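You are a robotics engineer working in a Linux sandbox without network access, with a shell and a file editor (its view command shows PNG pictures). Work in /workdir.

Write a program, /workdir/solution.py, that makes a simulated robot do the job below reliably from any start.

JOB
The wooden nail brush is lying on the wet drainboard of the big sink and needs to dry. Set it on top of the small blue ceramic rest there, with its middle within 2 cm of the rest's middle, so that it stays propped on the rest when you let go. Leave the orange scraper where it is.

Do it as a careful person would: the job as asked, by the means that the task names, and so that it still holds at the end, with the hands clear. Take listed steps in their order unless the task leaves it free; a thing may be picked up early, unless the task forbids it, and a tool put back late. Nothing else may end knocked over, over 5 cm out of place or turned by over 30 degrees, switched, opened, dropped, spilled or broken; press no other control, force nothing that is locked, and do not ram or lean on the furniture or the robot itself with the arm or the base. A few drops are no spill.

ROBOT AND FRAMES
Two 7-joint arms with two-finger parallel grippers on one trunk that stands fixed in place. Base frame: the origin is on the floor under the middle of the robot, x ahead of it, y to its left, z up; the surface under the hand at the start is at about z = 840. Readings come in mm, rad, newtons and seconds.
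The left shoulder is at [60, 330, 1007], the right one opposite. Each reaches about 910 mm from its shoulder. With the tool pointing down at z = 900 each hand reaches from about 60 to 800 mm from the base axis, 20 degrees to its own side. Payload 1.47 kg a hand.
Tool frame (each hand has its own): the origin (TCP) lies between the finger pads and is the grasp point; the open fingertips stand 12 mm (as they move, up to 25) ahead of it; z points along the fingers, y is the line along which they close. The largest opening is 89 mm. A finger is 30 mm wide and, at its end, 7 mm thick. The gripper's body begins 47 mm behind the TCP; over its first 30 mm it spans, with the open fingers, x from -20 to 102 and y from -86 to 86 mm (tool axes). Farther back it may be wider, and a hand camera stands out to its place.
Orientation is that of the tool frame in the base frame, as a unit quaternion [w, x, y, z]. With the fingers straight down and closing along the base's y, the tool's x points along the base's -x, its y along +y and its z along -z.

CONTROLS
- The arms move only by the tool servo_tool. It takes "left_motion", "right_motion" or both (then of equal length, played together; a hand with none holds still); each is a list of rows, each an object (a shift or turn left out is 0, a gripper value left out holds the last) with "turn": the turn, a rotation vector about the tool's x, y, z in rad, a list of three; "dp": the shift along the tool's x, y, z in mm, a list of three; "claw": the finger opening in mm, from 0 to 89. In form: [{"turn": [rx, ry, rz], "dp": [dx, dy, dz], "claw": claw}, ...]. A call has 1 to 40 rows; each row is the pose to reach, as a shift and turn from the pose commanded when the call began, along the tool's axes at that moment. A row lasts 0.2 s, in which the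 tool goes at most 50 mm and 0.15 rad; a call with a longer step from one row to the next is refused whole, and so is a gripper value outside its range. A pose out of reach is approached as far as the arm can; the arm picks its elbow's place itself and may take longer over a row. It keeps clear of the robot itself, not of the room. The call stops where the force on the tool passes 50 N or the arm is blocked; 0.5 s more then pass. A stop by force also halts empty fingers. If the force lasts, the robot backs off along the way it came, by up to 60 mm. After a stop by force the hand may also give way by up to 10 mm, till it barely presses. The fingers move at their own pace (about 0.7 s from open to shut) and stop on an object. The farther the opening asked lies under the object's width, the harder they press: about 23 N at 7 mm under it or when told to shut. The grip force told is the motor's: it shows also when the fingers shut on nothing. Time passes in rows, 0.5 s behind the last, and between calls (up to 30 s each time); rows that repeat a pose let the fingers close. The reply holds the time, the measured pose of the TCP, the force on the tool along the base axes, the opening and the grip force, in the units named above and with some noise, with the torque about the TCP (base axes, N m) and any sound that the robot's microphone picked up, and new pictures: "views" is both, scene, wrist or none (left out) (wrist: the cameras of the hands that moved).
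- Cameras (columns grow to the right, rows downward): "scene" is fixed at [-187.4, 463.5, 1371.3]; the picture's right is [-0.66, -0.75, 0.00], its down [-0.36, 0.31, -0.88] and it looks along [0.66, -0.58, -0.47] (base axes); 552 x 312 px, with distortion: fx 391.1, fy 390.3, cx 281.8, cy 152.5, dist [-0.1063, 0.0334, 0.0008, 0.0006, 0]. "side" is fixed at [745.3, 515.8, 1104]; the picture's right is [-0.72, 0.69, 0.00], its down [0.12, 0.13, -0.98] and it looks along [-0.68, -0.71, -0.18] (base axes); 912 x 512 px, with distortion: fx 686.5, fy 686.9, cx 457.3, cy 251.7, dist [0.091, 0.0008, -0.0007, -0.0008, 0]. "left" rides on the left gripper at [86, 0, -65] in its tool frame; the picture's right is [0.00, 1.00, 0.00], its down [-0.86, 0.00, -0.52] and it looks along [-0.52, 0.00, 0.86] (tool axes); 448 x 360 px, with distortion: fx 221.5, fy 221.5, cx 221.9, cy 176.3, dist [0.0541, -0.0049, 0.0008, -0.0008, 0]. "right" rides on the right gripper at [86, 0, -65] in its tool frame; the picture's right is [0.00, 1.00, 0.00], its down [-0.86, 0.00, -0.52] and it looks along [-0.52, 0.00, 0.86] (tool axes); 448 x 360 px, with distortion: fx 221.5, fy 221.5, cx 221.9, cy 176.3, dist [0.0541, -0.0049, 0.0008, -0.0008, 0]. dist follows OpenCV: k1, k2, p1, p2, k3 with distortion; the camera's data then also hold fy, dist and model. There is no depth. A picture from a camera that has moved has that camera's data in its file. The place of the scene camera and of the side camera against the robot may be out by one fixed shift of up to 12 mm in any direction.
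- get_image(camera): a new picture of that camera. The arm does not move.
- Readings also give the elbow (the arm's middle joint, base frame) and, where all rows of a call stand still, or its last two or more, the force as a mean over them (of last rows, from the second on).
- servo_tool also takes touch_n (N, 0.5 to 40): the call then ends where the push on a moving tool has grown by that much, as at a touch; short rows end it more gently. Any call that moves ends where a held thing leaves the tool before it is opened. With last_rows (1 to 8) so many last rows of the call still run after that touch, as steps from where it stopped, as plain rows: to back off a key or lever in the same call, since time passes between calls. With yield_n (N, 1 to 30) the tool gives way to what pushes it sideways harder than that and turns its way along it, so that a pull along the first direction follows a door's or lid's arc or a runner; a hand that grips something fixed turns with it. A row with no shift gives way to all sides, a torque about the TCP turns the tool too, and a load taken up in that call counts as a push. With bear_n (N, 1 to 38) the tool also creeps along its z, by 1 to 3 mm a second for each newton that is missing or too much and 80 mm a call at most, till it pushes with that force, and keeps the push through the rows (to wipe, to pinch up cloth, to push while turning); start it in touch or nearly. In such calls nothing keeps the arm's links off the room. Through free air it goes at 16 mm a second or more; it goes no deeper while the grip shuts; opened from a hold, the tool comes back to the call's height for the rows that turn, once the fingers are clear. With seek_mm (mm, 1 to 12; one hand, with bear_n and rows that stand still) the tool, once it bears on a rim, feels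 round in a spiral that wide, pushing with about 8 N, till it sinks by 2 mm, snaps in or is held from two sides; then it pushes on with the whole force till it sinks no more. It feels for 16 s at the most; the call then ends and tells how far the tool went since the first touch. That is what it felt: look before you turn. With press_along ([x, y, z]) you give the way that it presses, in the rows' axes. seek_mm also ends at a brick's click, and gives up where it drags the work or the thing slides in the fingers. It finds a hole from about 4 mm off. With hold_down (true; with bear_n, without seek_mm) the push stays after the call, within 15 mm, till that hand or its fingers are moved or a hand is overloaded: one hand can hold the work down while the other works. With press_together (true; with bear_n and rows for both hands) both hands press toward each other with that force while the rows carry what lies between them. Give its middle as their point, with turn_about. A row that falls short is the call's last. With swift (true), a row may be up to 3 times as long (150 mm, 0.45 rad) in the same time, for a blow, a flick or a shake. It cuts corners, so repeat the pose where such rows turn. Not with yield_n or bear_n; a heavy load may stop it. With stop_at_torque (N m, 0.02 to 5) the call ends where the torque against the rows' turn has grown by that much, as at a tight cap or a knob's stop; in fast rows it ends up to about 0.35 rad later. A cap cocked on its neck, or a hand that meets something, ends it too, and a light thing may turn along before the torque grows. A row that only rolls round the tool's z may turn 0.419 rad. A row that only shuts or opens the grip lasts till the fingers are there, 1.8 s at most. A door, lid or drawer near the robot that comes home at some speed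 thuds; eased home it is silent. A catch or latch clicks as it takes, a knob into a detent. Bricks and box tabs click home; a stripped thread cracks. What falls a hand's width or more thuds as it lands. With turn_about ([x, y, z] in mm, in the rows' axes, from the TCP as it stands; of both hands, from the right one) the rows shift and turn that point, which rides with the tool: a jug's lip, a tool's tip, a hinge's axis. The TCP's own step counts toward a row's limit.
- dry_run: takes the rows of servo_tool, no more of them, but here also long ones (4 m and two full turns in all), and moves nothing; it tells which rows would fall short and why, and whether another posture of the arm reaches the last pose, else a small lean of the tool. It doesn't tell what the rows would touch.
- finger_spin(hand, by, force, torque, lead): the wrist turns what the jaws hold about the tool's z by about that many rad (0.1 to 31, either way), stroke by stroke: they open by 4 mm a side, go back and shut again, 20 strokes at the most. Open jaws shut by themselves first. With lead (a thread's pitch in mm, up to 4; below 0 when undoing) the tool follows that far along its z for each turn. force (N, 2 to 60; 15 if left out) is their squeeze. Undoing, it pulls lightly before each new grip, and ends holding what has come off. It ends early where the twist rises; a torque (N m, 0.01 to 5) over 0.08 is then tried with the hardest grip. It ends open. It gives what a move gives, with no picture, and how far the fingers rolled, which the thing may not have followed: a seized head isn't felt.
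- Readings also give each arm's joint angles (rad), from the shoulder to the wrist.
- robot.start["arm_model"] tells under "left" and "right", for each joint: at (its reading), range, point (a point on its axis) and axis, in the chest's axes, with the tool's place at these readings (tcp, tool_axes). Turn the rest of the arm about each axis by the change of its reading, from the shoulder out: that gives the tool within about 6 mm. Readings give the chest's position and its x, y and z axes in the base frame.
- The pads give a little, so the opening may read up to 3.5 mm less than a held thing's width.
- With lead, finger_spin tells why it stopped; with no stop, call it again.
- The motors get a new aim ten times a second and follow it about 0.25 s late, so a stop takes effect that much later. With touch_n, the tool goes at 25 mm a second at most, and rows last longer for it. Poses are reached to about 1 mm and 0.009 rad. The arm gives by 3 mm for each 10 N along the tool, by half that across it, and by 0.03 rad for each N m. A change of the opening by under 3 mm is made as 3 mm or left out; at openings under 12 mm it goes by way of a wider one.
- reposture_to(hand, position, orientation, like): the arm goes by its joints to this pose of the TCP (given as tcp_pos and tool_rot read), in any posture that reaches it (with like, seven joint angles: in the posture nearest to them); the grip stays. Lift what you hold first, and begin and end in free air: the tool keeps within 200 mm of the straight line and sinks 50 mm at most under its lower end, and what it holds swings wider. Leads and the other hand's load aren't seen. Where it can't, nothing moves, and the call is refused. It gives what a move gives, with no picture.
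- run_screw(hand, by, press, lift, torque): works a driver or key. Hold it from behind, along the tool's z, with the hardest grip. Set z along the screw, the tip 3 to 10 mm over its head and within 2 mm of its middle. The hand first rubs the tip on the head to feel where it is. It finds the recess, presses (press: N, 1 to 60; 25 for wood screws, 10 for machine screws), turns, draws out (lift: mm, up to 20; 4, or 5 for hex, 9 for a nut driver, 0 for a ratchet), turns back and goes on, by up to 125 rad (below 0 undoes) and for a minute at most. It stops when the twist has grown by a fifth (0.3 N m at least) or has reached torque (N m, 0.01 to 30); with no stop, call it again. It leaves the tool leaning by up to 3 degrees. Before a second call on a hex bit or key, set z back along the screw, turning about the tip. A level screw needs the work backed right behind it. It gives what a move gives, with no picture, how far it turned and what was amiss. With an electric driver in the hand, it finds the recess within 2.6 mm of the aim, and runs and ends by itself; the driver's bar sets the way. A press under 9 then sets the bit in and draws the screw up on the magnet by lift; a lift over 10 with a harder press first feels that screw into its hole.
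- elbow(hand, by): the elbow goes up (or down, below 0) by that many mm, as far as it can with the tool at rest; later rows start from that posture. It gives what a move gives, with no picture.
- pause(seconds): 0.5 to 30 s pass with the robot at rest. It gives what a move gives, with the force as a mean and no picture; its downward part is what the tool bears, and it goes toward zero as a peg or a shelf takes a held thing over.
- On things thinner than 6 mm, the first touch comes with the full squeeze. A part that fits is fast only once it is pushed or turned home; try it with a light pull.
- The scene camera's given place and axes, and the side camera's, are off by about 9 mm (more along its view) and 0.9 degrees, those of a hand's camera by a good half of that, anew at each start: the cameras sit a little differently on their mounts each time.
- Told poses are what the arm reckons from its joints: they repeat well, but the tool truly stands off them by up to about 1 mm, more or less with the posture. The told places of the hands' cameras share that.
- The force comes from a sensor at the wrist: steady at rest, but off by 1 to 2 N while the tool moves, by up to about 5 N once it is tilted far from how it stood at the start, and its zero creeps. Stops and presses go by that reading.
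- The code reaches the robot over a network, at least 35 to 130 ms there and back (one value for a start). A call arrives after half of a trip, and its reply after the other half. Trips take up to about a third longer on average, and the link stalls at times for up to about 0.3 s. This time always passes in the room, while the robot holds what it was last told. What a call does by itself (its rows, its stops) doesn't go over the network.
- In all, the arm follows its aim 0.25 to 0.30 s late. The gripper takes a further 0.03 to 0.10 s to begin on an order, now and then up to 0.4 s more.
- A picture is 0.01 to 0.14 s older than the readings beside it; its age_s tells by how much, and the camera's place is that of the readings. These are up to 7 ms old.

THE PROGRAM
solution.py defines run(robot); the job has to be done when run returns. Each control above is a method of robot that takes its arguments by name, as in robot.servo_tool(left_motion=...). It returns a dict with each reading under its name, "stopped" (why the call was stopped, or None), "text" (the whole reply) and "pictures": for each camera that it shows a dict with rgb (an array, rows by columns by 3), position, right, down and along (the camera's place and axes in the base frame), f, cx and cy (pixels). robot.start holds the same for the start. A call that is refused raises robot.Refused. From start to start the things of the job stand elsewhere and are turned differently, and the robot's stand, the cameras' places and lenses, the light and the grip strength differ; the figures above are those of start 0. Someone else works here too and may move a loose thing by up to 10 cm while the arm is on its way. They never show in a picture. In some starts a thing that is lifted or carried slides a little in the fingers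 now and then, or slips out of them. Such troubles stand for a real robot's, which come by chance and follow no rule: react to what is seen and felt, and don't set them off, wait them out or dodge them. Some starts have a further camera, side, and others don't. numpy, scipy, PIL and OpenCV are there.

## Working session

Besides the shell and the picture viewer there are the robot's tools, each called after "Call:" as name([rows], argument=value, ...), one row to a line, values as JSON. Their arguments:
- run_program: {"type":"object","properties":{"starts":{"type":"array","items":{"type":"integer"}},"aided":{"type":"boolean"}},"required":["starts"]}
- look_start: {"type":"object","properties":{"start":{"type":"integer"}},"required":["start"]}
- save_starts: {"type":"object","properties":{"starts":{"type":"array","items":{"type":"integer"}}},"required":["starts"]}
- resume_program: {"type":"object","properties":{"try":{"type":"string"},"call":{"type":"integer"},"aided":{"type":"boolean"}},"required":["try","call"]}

Start 0 reads:
time: 0.0
left_tcp_pos: [378.5, 265.3, 1099.5]
left_tool_rot: [0.001, 0.0, 1.0, 0.0]
left_force: [0.0, 0.0, 0.0]
left_wrist_torque: [0.0, 0.0, 0.0]
left_gripper_width: 88.8
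left_grasp_force: 0.0
left_joint angles: [1.447, -0.862, -0.744, 2.096, -0.55, 1.728, -2.33]
left_elbow: [71.0, 530.1, 1227.0]
right_tcp_pos: [380.1, -94.3, 1100.5]
right_tool_rot: [0.0, 0.0, 1.0, 0.0]
right_force: [0.0, 0.0, 0.0]
right_wrist_torque: [0.0, 0.0, 0.0]
right_gripper_width: 88.8
right_grasp_force: 0.0
right_joint angles: [0.812, -0.271, -0.148, 1.936, -0.04, 1.475, -2.47]
right_elbow: [46.2, -355.9, 1303.0]
chest position: [0.0, -0.1, 1007.1]
chest axes: [[1.0, 0.0, 0.0], [0.0, 1.0, 0.0], [0.0, 0.0, 1.0]]
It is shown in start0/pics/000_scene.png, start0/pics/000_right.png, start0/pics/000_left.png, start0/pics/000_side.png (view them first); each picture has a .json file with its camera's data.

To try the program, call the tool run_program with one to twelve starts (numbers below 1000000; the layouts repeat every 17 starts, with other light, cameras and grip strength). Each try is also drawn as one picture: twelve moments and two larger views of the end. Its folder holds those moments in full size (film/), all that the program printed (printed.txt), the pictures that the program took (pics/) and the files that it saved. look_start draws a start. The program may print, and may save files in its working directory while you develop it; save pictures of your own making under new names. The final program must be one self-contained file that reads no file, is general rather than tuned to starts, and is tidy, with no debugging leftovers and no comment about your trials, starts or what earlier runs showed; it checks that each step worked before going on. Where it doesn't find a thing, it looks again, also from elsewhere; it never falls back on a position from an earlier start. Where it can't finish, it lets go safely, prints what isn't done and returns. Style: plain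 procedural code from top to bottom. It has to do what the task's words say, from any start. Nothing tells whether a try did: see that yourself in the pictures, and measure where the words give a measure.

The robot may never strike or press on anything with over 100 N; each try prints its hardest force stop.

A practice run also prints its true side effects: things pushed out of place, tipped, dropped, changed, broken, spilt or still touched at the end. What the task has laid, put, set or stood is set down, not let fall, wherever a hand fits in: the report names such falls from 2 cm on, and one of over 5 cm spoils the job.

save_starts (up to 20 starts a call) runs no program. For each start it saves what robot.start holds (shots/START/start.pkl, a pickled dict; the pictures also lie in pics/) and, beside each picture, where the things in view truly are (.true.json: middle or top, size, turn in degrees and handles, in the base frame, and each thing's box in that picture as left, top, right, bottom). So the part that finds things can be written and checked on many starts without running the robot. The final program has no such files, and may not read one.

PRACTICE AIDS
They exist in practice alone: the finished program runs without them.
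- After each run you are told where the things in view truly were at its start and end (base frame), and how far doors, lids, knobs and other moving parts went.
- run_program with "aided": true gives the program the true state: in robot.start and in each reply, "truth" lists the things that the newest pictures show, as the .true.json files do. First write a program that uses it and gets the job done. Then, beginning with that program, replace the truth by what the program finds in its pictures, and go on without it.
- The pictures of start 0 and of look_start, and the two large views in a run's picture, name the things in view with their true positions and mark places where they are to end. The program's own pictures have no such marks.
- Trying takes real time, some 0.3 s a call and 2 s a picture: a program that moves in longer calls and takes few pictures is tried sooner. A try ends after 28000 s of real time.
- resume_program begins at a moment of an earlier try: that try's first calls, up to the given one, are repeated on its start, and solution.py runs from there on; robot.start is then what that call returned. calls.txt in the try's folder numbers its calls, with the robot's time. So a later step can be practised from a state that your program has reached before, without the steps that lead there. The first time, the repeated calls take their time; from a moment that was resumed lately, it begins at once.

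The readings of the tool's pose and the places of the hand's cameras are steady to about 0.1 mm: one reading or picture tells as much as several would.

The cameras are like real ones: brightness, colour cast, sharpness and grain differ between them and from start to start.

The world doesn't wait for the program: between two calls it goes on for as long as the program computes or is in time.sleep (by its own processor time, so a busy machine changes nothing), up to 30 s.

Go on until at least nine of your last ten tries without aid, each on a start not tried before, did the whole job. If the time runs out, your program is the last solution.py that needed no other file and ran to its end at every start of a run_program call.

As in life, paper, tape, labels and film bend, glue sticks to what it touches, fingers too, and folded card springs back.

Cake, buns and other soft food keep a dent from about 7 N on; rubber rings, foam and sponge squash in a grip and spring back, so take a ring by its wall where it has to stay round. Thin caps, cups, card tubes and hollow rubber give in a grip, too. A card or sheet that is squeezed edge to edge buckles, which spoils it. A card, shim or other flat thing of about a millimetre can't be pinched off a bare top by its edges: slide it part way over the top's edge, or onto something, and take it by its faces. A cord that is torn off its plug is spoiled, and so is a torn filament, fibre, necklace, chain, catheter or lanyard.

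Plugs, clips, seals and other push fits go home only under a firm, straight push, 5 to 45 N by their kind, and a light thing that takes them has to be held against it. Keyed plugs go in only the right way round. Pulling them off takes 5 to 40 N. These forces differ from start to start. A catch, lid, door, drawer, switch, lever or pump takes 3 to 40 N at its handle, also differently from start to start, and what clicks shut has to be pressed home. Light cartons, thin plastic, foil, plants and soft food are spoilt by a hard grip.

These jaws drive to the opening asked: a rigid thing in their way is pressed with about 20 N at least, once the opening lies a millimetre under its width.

```bash
cd /workdir; ls -laR . | head -50; cat start0/pics/*.json; nproc; python3 -V
```

```text
.:
total 16
drwxr-xr-x  4 agent agent 4096 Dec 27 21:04 .
drwxr-xr-x 22 root  root  4096 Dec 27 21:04 ..
drwxr-xr-x  2 agent agent 4096 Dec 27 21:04 pics
drwxr-xr-x  3 agent agent 4096 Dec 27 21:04 start0

./pics:
total 8
drwxr-xr-x 2 agent agent 4096 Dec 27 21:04 .
drwxr-xr-x 4 agent agent 4096 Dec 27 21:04 ..

./start0:
total 12
drwxr-xr-x 3 agent agent 4096 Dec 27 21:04 .
drwxr-xr-x 4 agent agent 4096 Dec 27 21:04 ..
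drwxr-xr-x 2 agent agent 4096 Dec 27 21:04 pics

./start0/pics:
total 1308
drwxr-xr-x 2 agent agent   4096 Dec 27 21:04 .
drwxr-xr-x 3 agent agent   4096 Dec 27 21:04 ..
-rw-r--r-- 1 agent agent    270 Jan  1  1970 000_left.json
-rw-r--r-- 1 agent agent 244563 Jan  1  1970 000_left.png
-rw-r--r-- 1 agent agent    271 Jan  1  1970 000_right.json
-rw-r--r-- 1 agent agent 227395 Jan  1  1970 000_right.png
-rw-r--r-- 1 agent agent    275 Jan  1  1970 000_scene.json
-rw-r--r-- 1 agent agent 254479 Jan  1  1970 000_scene.png
-rw-r--r-- 1 agent agent    272 Jan  1  1970 000_side.json
-rw-r--r-- 1 agent agent 579528 Jan  1  1970 000_side.png
{"position": [291.0, 264.4, 1165.2], "right": [-0.0018, 1.0, 0.0006], "down": [0.8548, 0.0012, 0.519], "along": [0.519, 0.0014, -0.8548], "f": 221.5, "cx": 221.9, "cy": 176.3, "fy": 221.5, "dist": [0.0541, -0.0049, 0.0008, -0.0008, 0], "model": "radial", "age_s": 0.031}{"position": [293.4, -94.1, 1164.3], "right": [-0.0012, 1.0, 0.0002], "down": [0.8559, 0.001, 0.5172], "along": [0.5172, 0.0007, -0.8559], "f": 221.5, "cx": 221.9, "cy": 176.3, "fy": 221.5, "dist": [0.0541, -0.0049, 0.0008, -0.0008, 0], "model": "radial", "age_s": 0.032}{"position": [-187.4, 463.5, 1371.3], "right": [-0.6593, -0.7519, 0.0], "down": [-0.3558, 0.312, -0.8809], "along": [0.6623, -0.5808, -0.4733], "f": 391.1, "cx": 281.8, "cy": 152.5, "fy": 390.3, "dist": [-0.1063, 0.0334, 0.0008, 0.0006, 0], "model": "radial", "age_s": 0.032}{"position": [745.3, 515.8, 1104.0], "right": [-0.7219, 0.692, 0.0], "down": [0.1217, 0.127, -0.9844], "along": [-0.6812, -0.7107, -0.1759], "f": 686.5, "cx": 457.3, "cy": 251.7, "fy": 686.9, "dist": [0.091, 0.0008, -0.0007, -0.0008, 0], "model": "radial", "age_s": 0.043}2
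Python 3.13.15
```

View /workdir/start0/pics/000_scene.png

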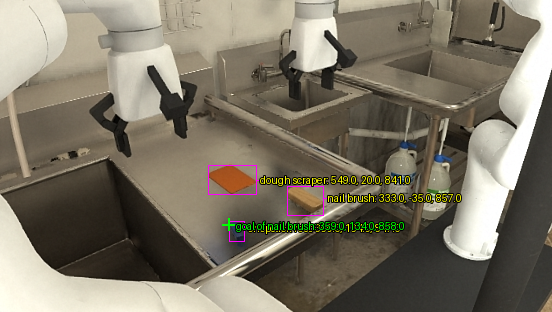

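View /workdir/start0/pics/000_right.png

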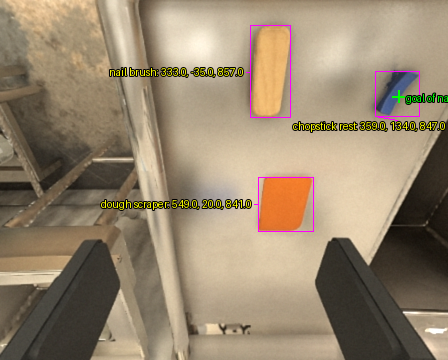

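View /workdir/start0/pics/000_left.png

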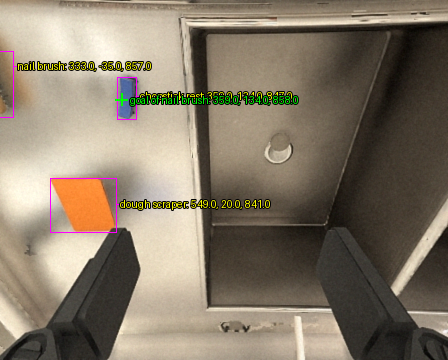

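View /workdir/start0/pics/000_side.png

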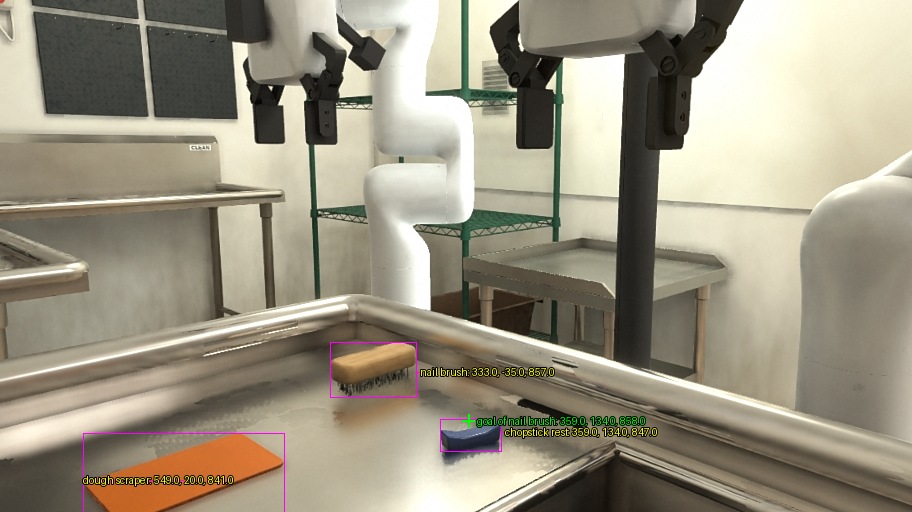

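Call:
save_starts(starts=[0,1,2,3,4,5,6,7,8,9,10,11,12,13,14,15,16])

```text
shots/0: start.pkl, pics/000_scene.true.json, pics/000_right.true.json, pics/000_left.true.json, pics/000_side.true.json
shots/1: start.pkl, pics/000_scene.true.json, pics/000_right.true.json, pics/000_left.true.json, pics/000_side.true.json
shots/2: start.pkl, pics/000_scene.true.json, pics/000_right.true.json, pics/000_left.true.json, pics/000_side.true.json
shots/3: start.pkl, pics/000_scene.true.json, pics/000_right.true.json, pics/000_left.true.json, pics/000_side.true.json
shots/4: start.pkl, pics/000_scene.true.json, pics/000_right.true.json, pics/000_left.true.json, pics/000_side.true.json
shots/5: start.pkl, pics/000_scene.true.json, pics/000_right.true.json, pics/000_left.true.json, pics/000_side.true.json
shots/6: start.pkl, pics/000_scene.true.json, pics/000_right.true.json, pics/000_left.true.json, pics/000_side.true.json
shots/7: start.pkl, pics/000_scene.true.json, pics/000_right.true.json, pics/000_left.true.json, pics/000_side.true.json
shots/8: start.pkl, pics/000_scene.true.json, pics/000_right.true.json, pics/000_left.true.json, pics/000_side.true.json
shots/9: start.pkl, pics/000_scene.true.json, pics/000_right.true.json, pics/000_left.true.json, pics/000_side.true.json
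shots/10: start.pkl, pics/000_scene.true.json, pics/000_right.true.json, pics/000_left.true.json, pics/000_side.true.json
shots/11: start.pkl, pics/000_scene.true.json, pics/000_right.true.json, pics/000_left.true.json, pics/000_side.true.json
shots/12: start.pkl, pics/000_scene.true.json, pics/000_right.true.json, pics/000_left.true.json, pics/000_side.true.json
shots/13: start.pkl, pics/000_scene.true.json, pics/000_right.true.json, pics/000_left.true.json, pics/000_side.true.json
shots/14: start.pkl, pics/000_scene.true.json, pics/000_right.true.json, pics/000_left.true.json, pics/000_side.true.json
shots/15: start.pkl, pics/000_scene.true.json, pics/000_right.true.json, pics/000_left.true.json, pics/000_side.true.json
shots/16: start.pkl, pics/000_scene.true.json, pics/000_right.true.json, pics/000_left.true.json, pics/000_side.true.json
```

```bash
cd /workdir; ls shots/0 shots/0/pics; cat shots/0/pics/000_right.true.json; echo; python3 -c "
import pickle
s=pickle.load(open('shots/0/start.pkl','rb'))
for k,v in s.items():
    if k!='pictures': print(k,repr(v))
for k,v in s['pictures'].items(): print(k,{a:b for a,b in v.items() if a!='rgb'})
"
python3 - <<E
import json,glob,pickle
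for i in range(17):
    s=pickle.load(open(f'shots/{i}/start.pkl','rb'))
    print(i,list(s['pictures']),s['left_tcp_pos'],s['right_tcp_pos'],s['chest position'])
    seen={}
    for f in glob.glob(f'shots/{i}/pics/*.true.json'):
        d=json.load(open(f))
        for t in (d if isinstance(d,list) else d.get('things',d)):
            seen.setdefault(t['name'],[{k:v for k,v in t.items() if k not in('box','name')},[]])[1].append(f.split('_')[-1].split('.')[0])
    for k,v in sorted(seen.items()): print('   ',k,v)
E
```

```text
shots/0:
pics
start.pkl

shots/0/pics:
000_left.json
000_left.png
000_left.true.json
000_right.json
000_right.png
000_right.true.json
000_scene.json
000_scene.png
000_scene.true.json
000_side.json
000_side.png
000_side.true.json
{"time_s": 0.0, "things": [{"name": "nail brush", "centre": [333.0, -35.0, 857.0], "size": [95.0, 36.0, 34.0], "yaw": -180.0, "tilt": 0, "foot_top_z": [840.0, 874.0], "box": [250, 25, 290, 117]}, {"name": "chopstick rest", "centre": [359.0, 134.0, 847.0], "size": [52.0, 16.0, 15.0], "yaw": -17.0, "tilt": 0, "foot_top_z": [840.0, 855.0], "box": [375, 71, 419, 116]}, {"name": "dough scraper", "centre": [549.0, 20.0, 841.0], "size": [120.0, 80.0, 3.0], "yaw": 180.0, "tilt": 0, "foot_top_z": [840.0, 843.0], "box": [258, 177, 313, 231]}]}
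stopped None
text 'time: 0.0\nleft_tcp_pos: [378.5, 265.3, 1099.5]\nleft_tool_rot: [0.001, 0.0, 1.0, 0.0]\nleft_force: [0.0, 0.0, 0.0]\nleft_wrist_torque: [0.0, 0.0, 0.0]\nleft_gripper_width: 88.8\nleft_grasp_force: 0.0\nleft_joint angles: [1.447, -0.862, -0.744, 2.096, -0.55, 1.728, -2.33]\nleft_elbow: [71.0, 530.1, 1227.0]\nright_tcp_pos: [380.1, -94.3, 1100.5]\nright_tool_rot: [0.0, 0.0, 1.0, 0.0]\nright_force: [0.0, 0.0, 0.0]\nright_wrist_torque: [0.0, 0.0, 0.0]\nright_gripper_width: 88.8\nright_grasp_force: 0.0\nright_joint angles: [0.812, -0.271, -0.148, 1.936, -0.04, 1.475, -2.47]\nright_elbow: [46.2, -355.9, 1303.0]\nchest position: [0.0, -0.1, 1007.1]\nchest axes: [[1.0, 0.0, 0.0], [0.0, 1.0, 0.0], [0.0, 0.0, 1.0]]'
time 0.0
left_tcp_pos [378.5, 265.3, 1099.5]
left_tool_rot [0.001, 0.0, 1.0, 0.0]
left_force [0.0, 0.0, 0.0]
left_wrist_torque [0.0, 0.0, 0.0]
left_gripper_width 88.8
left_grasp_force 0.0
left_joint angles [1.447, -0.862, -0.744, 2.096, -0.55, 1.728, -2.33]
left_elbow [71.0, 530.1, 1227.0]
right_tcp_pos [380.1, -94.3, 1100.5]
right_tool_rot [0.0, 0.0, 1.0, 0.0]
right_force [0.0, 0.0, 0.0]
right_wrist_torque [0.0, 0.0, 0.0]
right_gripper_width 88.8
right_grasp_force 0.0
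right_joint angles [0.812, -0.271, -0.148, 1.936, -0.04, 1.475, -2.47]
right_elbow [46.2, -355.9, 1303.0]
chest position [0.0, -0.1, 1007.1]
chest axes [[1.0, 0.0, 0.0], [0.0, 1.0, 0.0], [0.0, 0.0, 1.0]]
arm_model {'left': {'at': [1.44601, -0.86184, -0.74351, 2.09579, -0.54926, 1.72753, -2.33054], 'range': [[-3.05433, 3.05433], [-2.02458, 2.05949], [-3.05433, 3.05433], [-0.05236, 3.15905], [-3.05433, 3.05433], [-1.65806, 3.10669], [-3.05433, 3.05433]], 'point': [[60.0, 330.0, 0.0], [60.0, 330.0, 0.0], [32.3, 550.7, 190.7], [70.7, 530.1, 220.1], [325.7, 320.2, 339.3], [325.7, 320.2, 339.3], [378.3, 265.2, 242.4]], 'axis': [[0.0, 0.0, -1.0], [0.9922, 0.1244, 0.0], [0.0944, -0.7532, -0.651], [0.6755, 0.5288, -0.5138], [-0.6801, 0.7161, -0.1572], [0.7249, 0.6889, 0.002], [-0.0022, -0.0005, 1.0]], 'slides': [False, False, False, False, False, False, False], 'tcp': [378.6, 265.2, 92.6], 'tool_axes': [[-1.0, -0.0002, -0.0022], [-0.0002, 1.0, 0.0005], [0.0022, 0.0005, -1.0]]}, 'right': {'at': [0.81158, -0.27105, -0.14888, 1.93574, -0.03979, 1.47428, -2.46912], 'range': [[-3.05433, 3.05433], [-2.02458, 2.05949], [-3.05433, 3.05433], [-0.05236, 3.15905], [-3.05433, 3.05433], [-1.65806, 3.10669], [-3.05433, 3.05433]], 'point': [[60.0, -330.0, 0.0], [60.0, -330.0, 0.0], [6.0, -386.9, 282.3], [46.1, -356.0, 296.2], [320.6, -141.6, 340.3], [320.6, -141.6, 340.3], [380.1, -94.2, 243.3]], 'axis': [[0.0, 0.0, 1.0], [-0.7254, 0.6883, 0.0], [-0.1843, -0.1943, 0.9635], [-0.619, 0.7844, 0.0397], [0.779, 0.6196, -0.0964], [-0.6225, 0.7826, 0.0001], [-0.0001, 0.0001, -1.0]], 'slides': [False, False, False, False, False, False, False], 'tcp': [380.1, -94.2, 93.5], 'tool_axes': [[-1.0, 0.0006, 0.0001], [0.0006, 1.0, 0.0001], [-0.0001, 0.0001, -1.0]]}}
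scene {'position': array([-187.4,  463.5, 1371.3]), 'right': array([-0.6593, -0.7519,  0.    ]), 'down': array([-0.3558,  0.312 , -0.8809]), 'along': array([ 0.6623, -0.5808, -0.4733]), 'f': 391.1, 'cx': 281.8, 'cy': 152.5, 'fy': 390.3, 'dist': array([-0.1063,  0.0334,  0.0008,  0.0006,  0.    ]), 'model': 'radial', 'age_s': 0.032}
right {'position': array([ 293.4,  -94.1, 1164.3]), 'right': array([-1.2e-03,  1.0e+00,  2.0e-04]), 'down': array([0.8559, 0.001 , 0.5172]), 'along': array([ 5.172e-01,  7.000e-04, -8.559e-01]), 'f': 221.5, 'cx': 221.9, 'cy': 176.3, 'fy': 221.5, 'dist': array([ 0.0541, -0.0049,  0.0008, -0.0008,  0.    ]), 'model': 'radial', 'age_s': 0.032}
left {'position': array([ 291. ,  264.4, 1165.2]), 'right': array([-1.8e-03,  1.0e+00,  6.0e-04]), 'down': array([0.8548, 0.0012, 0.519 ]), 'along': array([ 0.519 ,  0.0014, -0.8548]), 'f': 221.5, 'cx': 221.9, 'cy': 176.3, 'fy': 221.5, 'dist': array([ 0.0541, -0.0049,  0.0008, -0.0008,  0.    ]), 'model': 'radial', 'age_s': 0.031}
side {'position': array([ 745.3,  515.8, 1104. ]), 'right': array([-0.7219,  0.692 ,  0.    ]), 'down': array([ 0.1217,  0.127 , -0.9844]), 'along': array([-0.6812, -0.7107, -0.1759]), 'f': 686.5, 'cx': 457.3, 'cy': 251.7, 'fy': 686.9, 'dist': array([ 0.091 ,  0.0008, -0.0007, -0.0008,  0.    ]), 'model': 'radial', 'age_s': 0.043}
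0 ['scene', 'right', 'left', 'side'] [378.5, 265.3, 1099.5] [380.1, -94.3, 1100.5] [0.0, -0.1, 1007.1]
    chopstick rest [{'centre': [359.0, 134.0, 847.0], 'size': [52.0, 16.0, 15.0], 'yaw': -17.0, 'tilt': 0, 'foot_top_z': [840.0, 855.0]}, ['side', 'scene', 'right', 'left']]
    dough scraper [{'centre': [549.0, 20.0, 841.0], 'size': [120.0, 80.0, 3.0], 'yaw': 180.0, 'tilt': 0, 'foot_top_z': [840.0, 843.0]}, ['side', 'scene', 'right', 'left']]
    nail brush [{'centre': [333.0, -35.0, 857.0], 'size': [95.0, 36.0, 34.0], 'yaw': -180.0, 'tilt': 0, 'foot_top_z': [840.0, 874.0]}, ['side', 'scene', 'right', 'left']]
1 ['scene', 'right', 'left', 'side'] [396.3, 239.4, 1053.2] [379.6, -94.5, 1154.7] [-0.0, 0.1, 1007.0]
    chopstick rest [{'centre': [426.0, 144.0, 847.0], 'size': [52.0, 16.0, 15.0], 'yaw': -40.0, 'tilt': 0, 'foot_top_z': [840.0, 855.0]}, ['side', 'scene', 'right', 'left']]
    dough scraper [{'centre': [526.0, 20.0, 841.0], 'size': [120.0, 80.0, 3.0], 'yaw': 180.0, 'tilt': 0, 'foot_top_z': [840.0, 843.0]}, ['side', 'scene', 'right', 'left']]
    nail brush [{'centre': [563.0, 84.0, 857.0], 'size': [95.0, 36.0, 34.0], 'yaw': -180.0, 'tilt': 0, 'foot_top_z': [840.0, 874.0]}, ['side', 'scene', 'right', 'left']]
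2 ['scene', 'right', 'left', 'side'] [328.5, 212.5, 1123.6] [383.6, -77.6, 1059.7] [0.2, -0.0, 1007.0]
    chopstick rest [{'centre': [549.0, 113.0, 847.0], 'size': [52.0, 16.0, 15.0], 'yaw': 86.0, 'tilt': 0, 'foot_top_z': [840.0, 855.0]}, ['side', 'scene', 'right', 'left']]
    dough scraper [{'centre': [620.0, 125.0, 841.0], 'size': [120.0, 80.0, 3.0], 'yaw': 180.0, 'tilt': 0, 'foot_top_z': [840.0, 843.0]}, ['side', 'scene', 'right', 'left']]
    nail brush [{'centre': [374.0, 77.0, 857.0], 'size': [95.0, 36.0, 34.0], 'yaw': 180.0, 'tilt': 0, 'foot_top_z': [840.0, 874.0]}, ['side', 'scene', 'right', 'left']]
3 ['scene', 'right', 'left', 'side'] [435.3, 156.6, 1053.6] [332.1, -208.4, 1133.3] [0.1, 0.1, 1006.9]
    chopstick rest [{'centre': [294.0, -130.0, 847.0], 'size': [52.0, 16.0, 15.0], 'yaw': -79.0, 'tilt': 0, 'foot_top_z': [840.0, 855.0]}, ['side', 'scene', 'right', 'left']]
    dough scraper [{'centre': [570.0, 144.0, 841.0], 'size': [120.0, 80.0, 3.0], 'yaw': 180.0, 'tilt': 0, 'foot_top_z': [840.0, 843.0]}, ['side', 'scene', 'right', 'left']]
    nail brush [{'centre': [509.0, 35.0, 857.0], 'size': [95.0, 36.0, 34.0], 'yaw': 180.0, 'tilt': 0, 'foot_top_z': [840.0, 874.0]}, ['side', 'scene', 'right', 'left']]
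4 ['scene', 'right', 'left', 'side'] [339.6, 195.1, 1109.9] [384.0, -77.7, 1139.4] [0.1, 0.1, 1007.0]
    chopstick rest [{'centre': [647.0, 116.0, 847.0], 'size': [52.0, 16.0, 15.0], 'yaw': -162.0, 'tilt': 0, 'foot_top_z': [840.0, 855.0]}, ['side', 'scene', 'right', 'left']]
    dough scraper [{'centre': [660.0, 20.0, 841.0], 'size': [120.0, 80.0, 3.0], 'yaw': 180.0, 'tilt': 0, 'foot_top_z': [840.0, 843.0]}, ['side', 'scene', 'right', 'left']]
    nail brush [{'centre': [540.0, 7.0, 857.0], 'size': [95.0, 36.0, 34.0], 'yaw': -180.0, 'tilt': 0, 'foot_top_z': [840.0, 874.0]}, ['side', 'scene', 'right', 'left']]
5 ['scene', 'right', 'left', 'side'] [290.6, 443.8, 1046.6] [462.3, 22.4, 1043.5] [0.2, 0.1, 1007.1]
    chopstick rest [{'centre': [309.0, 167.0, 847.0], 'size': [52.0, 16.0, 15.0], 'yaw': 4.0, 'tilt': 0, 'foot_top_z': [840.0, 855.0]}, ['side', 'scene', 'right', 'left']]
    dough scraper [{'centre': [570.0, 212.0, 841.0], 'size': [120.0, 80.0, 3.0], 'yaw': 180.0, 'tilt': 0, 'foot_top_z': [840.0, 843.0]}, ['side', 'scene', 'right', 'left']]
    nail brush [{'centre': [284.0, 230.0, 857.0], 'size': [95.0, 36.0, 34.0], 'yaw': 180.0, 'tilt': 0, 'foot_top_z': [840.0, 874.0]}, ['side', 'scene', 'right', 'left']]
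6 ['scene', 'right', 'left', 'side'] [344.3, 309.0, 1137.6] [462.1, -18.9, 1101.5] [0.1, -0.0, 1007.1]
    chopstick rest [{'centre': [455.0, 136.0, 847.0], 'size': [52.0, 16.0, 15.0], 'yaw': -175.0, 'tilt': 0, 'foot_top_z': [840.0, 855.0]}, ['side', 'scene', 'right', 'left']]
    dough scraper [{'centre': [661.0, 70.0, 841.0], 'size': [120.0, 80.0, 3.0], 'yaw': 180.0, 'tilt': 0, 'foot_top_z': [840.0, 843.0]}, ['side', 'scene', 'right', 'left']]
    nail brush [{'centre': [656.0, 186.0, 857.0], 'size': [95.0, 36.0, 34.0], 'yaw': 180.0, 'tilt': 0, 'foot_top_z': [840.0, 874.0]}, ['side', 'scene', 'right', 'left']]
7 ['scene', 'right', 'left', 'side'] [403.2, 227.7, 1085.8] [366.5, -140.7, 1150.2] [-0.0, -0.0, 1007.0]
    chopstick rest [{'centre': [525.0, -126.0, 847.0], 'size': [52.0, 16.0, 15.0], 'yaw': -1.0, 'tilt': 0, 'foot_top_z': [840.0, 855.0]}, ['side', 'scene', 'right', 'left']]
    dough scraper [{'centre': [581.0, -30.0, 841.0], 'size': [120.0, 80.0, 3.0], 'yaw': 180.0, 'tilt': 0, 'foot_top_z': [840.0, 843.0]}, ['side', 'scene', 'right', 'left']]
    nail brush [{'centre': [524.0, 145.0, 857.0], 'size': [95.0, 36.0, 34.0], 'yaw': 180.0, 'tilt': 0, 'foot_top_z': [840.0, 874.0]}, ['side', 'scene', 'right', 'left']]
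8 ['scene', 'right', 'left', 'side'] [357.0, 161.2, 1157.4] [364.7, -142.2, 1141.0] [-0.1, -0.0, 1006.9]
    chopstick rest [{'centre': [359.0, 74.0, 847.0], 'size': [52.0, 16.0, 15.0], 'yaw': -111.0, 'tilt': 0, 'foot_top_z': [840.0, 855.0]}, ['side', 'scene', 'right', 'left']]
    nail brush [{'centre': [614.0, 31.0, 857.0], 'size': [95.0, 36.0, 34.0], 'yaw': -180.0, 'tilt': 0, 'foot_top_z': [840.0, 874.0]}, ['side', 'scene', 'right', 'left']]
9 ['scene', 'right', 'left', 'side'] [382.9, 83.6, 1068.5] [364.8, -284.7, 1134.0] [0.1, 0.0, 1007.1]
    chopstick rest [{'centre': [428.0, -145.0, 847.0], 'size': [52.0, 16.0, 15.0], 'yaw': -36.0, 'tilt': 0, 'foot_top_z': [840.0, 855.0]}, ['side', 'scene', 'right', 'left']]
    dough scraper [{'centre': [683.0, -30.0, 841.0], 'size': [120.0, 80.0, 3.0], 'yaw': 180.0, 'tilt': 0, 'foot_top_z': [840.0, 843.0]}, ['side', 'scene', 'right', 'left']]
    nail brush [{'centre': [659.0, -110.0, 857.0], 'size': [95.0, 36.0, 34.0], 'yaw': 180.0, 'tilt': 0, 'foot_top_z': [840.0, 874.0]}, ['side', 'scene', 'right', 'left']]
10 ['scene', 'right', 'left', 'side'] [401.2, 229.9, 1057.1] [381.3, -90.4, 1115.4] [-0.1, -0.1, 1006.9]
    chopstick rest [{'centre': [310.0, 63.0, 847.0], 'size': [52.0, 16.0, 15.0], 'yaw': 17.0, 'tilt': 0, 'foot_top_z': [840.0, 855.0]}, ['side', 'scene', 'right', 'left']]
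    dough scraper [{'centre': [464.0, -30.0, 841.0], 'size': [120.0, 80.0, 3.0], 'yaw': 180.0, 'tilt': 0, 'foot_top_z': [840.0, 843.0]}, ['side', 'scene', 'right', 'left']]
    nail brush [{'centre': [421.0, 97.0, 857.0], 'size': [95.0, 36.0, 34.0], 'yaw': 180.0, 'tilt': 0, 'foot_top_z': [840.0, 874.0]}, ['side', 'scene', 'right', 'left']]
11 ['scene', 'right', 'left', 'side'] [334.7, 202.8, 1151.4] [383.3, -81.2, 1147.1] [0.1, -0.2, 1007.0]
    chopstick rest [{'centre': [541.0, -38.0, 847.0], 'size': [52.0, 16.0, 15.0], 'yaw': -165.0, 'tilt': 0, 'foot_top_z': [840.0, 855.0]}, ['side', 'scene', 'right', 'left']]
    dough scraper [{'centre': [570.0, 52.0, 841.0], 'size': [120.0, 80.0, 3.0], 'yaw': 180.0, 'tilt': 0, 'foot_top_z': [840.0, 843.0]}, ['side', 'scene', 'right', 'left']]
    nail brush [{'centre': [345.0, 124.0, 857.0], 'size': [95.0, 36.0, 34.0], 'yaw': -180.0, 'tilt': 0, 'foot_top_z': [840.0, 874.0]}, ['side', 'scene', 'right', 'left']]
12 ['scene', 'right', 'left', 'side'] [386.2, 63.2, 1128.3] [331.2, -209.1, 1131.9] [0.1, -0.2, 1006.9]
    chopstick rest [{'centre': [386.0, -187.0, 847.0], 'size': [52.0, 16.0, 15.0], 'yaw': 6.0, 'tilt': 0, 'foot_top_z': [840.0, 855.0]}, ['side', 'scene', 'right', 'left']]
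    dough scraper [{'centre': [481.0, -30.0, 841.0], 'size': [120.0, 80.0, 3.0], 'yaw': 180.0, 'tilt': 0, 'foot_top_z': [840.0, 843.0]}, ['side', 'scene', 'right', 'left']]
    nail brush [{'centre': [337.0, -1.0, 857.0], 'size': [95.0, 36.0, 34.0], 'yaw': 180.0, 'tilt': 0, 'foot_top_z': [840.0, 874.0]}, ['side', 'scene', 'right', 'left']]
13 ['scene', 'right', 'left', 'side'] [426.9, 179.1, 1059.3] [392.6, -245.4, 1054.8] [0.1, 0.1, 1007.0]
    chopstick rest [{'centre': [602.0, -75.0, 847.0], 'size': [52.0, 16.0, 15.0], 'yaw': -6.0, 'tilt': 0, 'foot_top_z': [840.0, 855.0]}, ['side', 'scene', 'right', 'left']]
    dough scraper [{'centre': [682.0, 20.0, 841.0], 'size': [120.0, 80.0, 3.0], 'yaw': 180.0, 'tilt': 0, 'foot_top_z': [840.0, 843.0]}, ['side', 'scene', 'right', 'left']]
    nail brush [{'centre': [411.0, 13.0, 857.0], 'size': [95.0, 36.0, 34.0], 'yaw': 180.0, 'tilt': 0, 'foot_top_z': [840.0, 874.0]}, ['side', 'scene', 'right', 'left']]
14 ['scene', 'right', 'left', 'side'] [358.0, 158.2, 1139.0] [352.3, -171.7, 1118.8] [0.3, 0.2, 1007.0]
    chopstick rest [{'centre': [501.0, -132.0, 847.0], 'size': [52.0, 16.0, 15.0], 'yaw': 75.0, 'tilt': 0, 'foot_top_z': [840.0, 855.0]}, ['side', 'scene', 'right', 'left']]
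    nail brush [{'centre': [537.0, 110.0, 857.0], 'size': [95.0, 36.0, 34.0], 'yaw': 135.0, 'tilt': 0, 'foot_top_z': [840.0, 874.0]}, ['side', 'scene', 'right', 'left']]
15 ['scene', 'right', 'left', 'side'] [375.4, 111.2, 1136.9] [341.3, -192.5, 1111.1] [-0.1, 0.2, 1007.0]
    chopstick rest [{'centre': [819.0, -94.0, 847.0], 'size': [52.0, 16.0, 15.0], 'yaw': -115.0, 'tilt': 0, 'foot_top_z': [840.0, 855.0]}, ['side', 'scene', 'right', 'left']]
    nail brush [{'centre': [350.0, -95.0, 857.0], 'size': [95.0, 36.0, 34.0], 'yaw': 180.0, 'tilt': 0, 'foot_top_z': [840.0, 874.0]}, ['side', 'scene', 'right', 'left']]
16 ['scene', 'right', 'left', 'side'] [366.7, 352.9, 1097.3] [317.6, -42.3, 1141.2] [0.1, -0.0, 1007.0]
    chopstick rest [{'centre': [377.0, 64.0, 847.0], 'size': [52.0, 16.0, 15.0], 'yaw': -104.0, 'tilt': 0, 'foot_top_z': [840.0, 855.0]}, ['side', 'scene', 'right', 'left']]
    dough scraper [{'centre': [570.0, -74.0, 841.0], 'size': [120.0, 80.0, 3.0], 'yaw': 180.0, 'tilt': 0, 'foot_top_z': [840.0, 843.0]}, ['side', 'scene', 'right', 'left']]
    nail brush [{'centre': [428.0, 181.0, 857.0], 'size': [95.0, 36.0, 34.0], 'yaw': -180.0, 'tilt': 0, 'foot_top_z': [840.0, 874.0]}, ['side', 'scene', 'right', 'left']]
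```

```bash
cd /workdir; mkdir -p v; python3 - <<E
from PIL import Image, ImageDraw
for name,rg in (('a',range(0,6)),('b',range(6,12)),('c',range(12,17))):
    W=Image.new('RGB',(448*4,360*3))
    for k,i in enumerate(rg):
        for j,c in enumerate(('right','left')):
            im=Image.open(f'shots/{i}/pics/000_{c}.png').convert('RGB'); ImageDraw.Draw(im).text((5,5),f'{i} {c}',fill=(255,0,0))
            W.paste(im,((k%2*2+j)*448,k//2*360))
    W.save(f'v/m{name}.png')
W=Image.new('RGB',(552*3,312*6))
for i in range(17):
    im=Image.open(f'shots/{i}/pics/000_scene.png').convert('RGB').resize((552,312)); ImageDraw.Draw(im).text((5,5),f'{i}',fill=(255,0,0))
    W.paste(im,(i%3*552,i//3*312))
W.save('v/ms.png')
E
```

```text
(no output)
```

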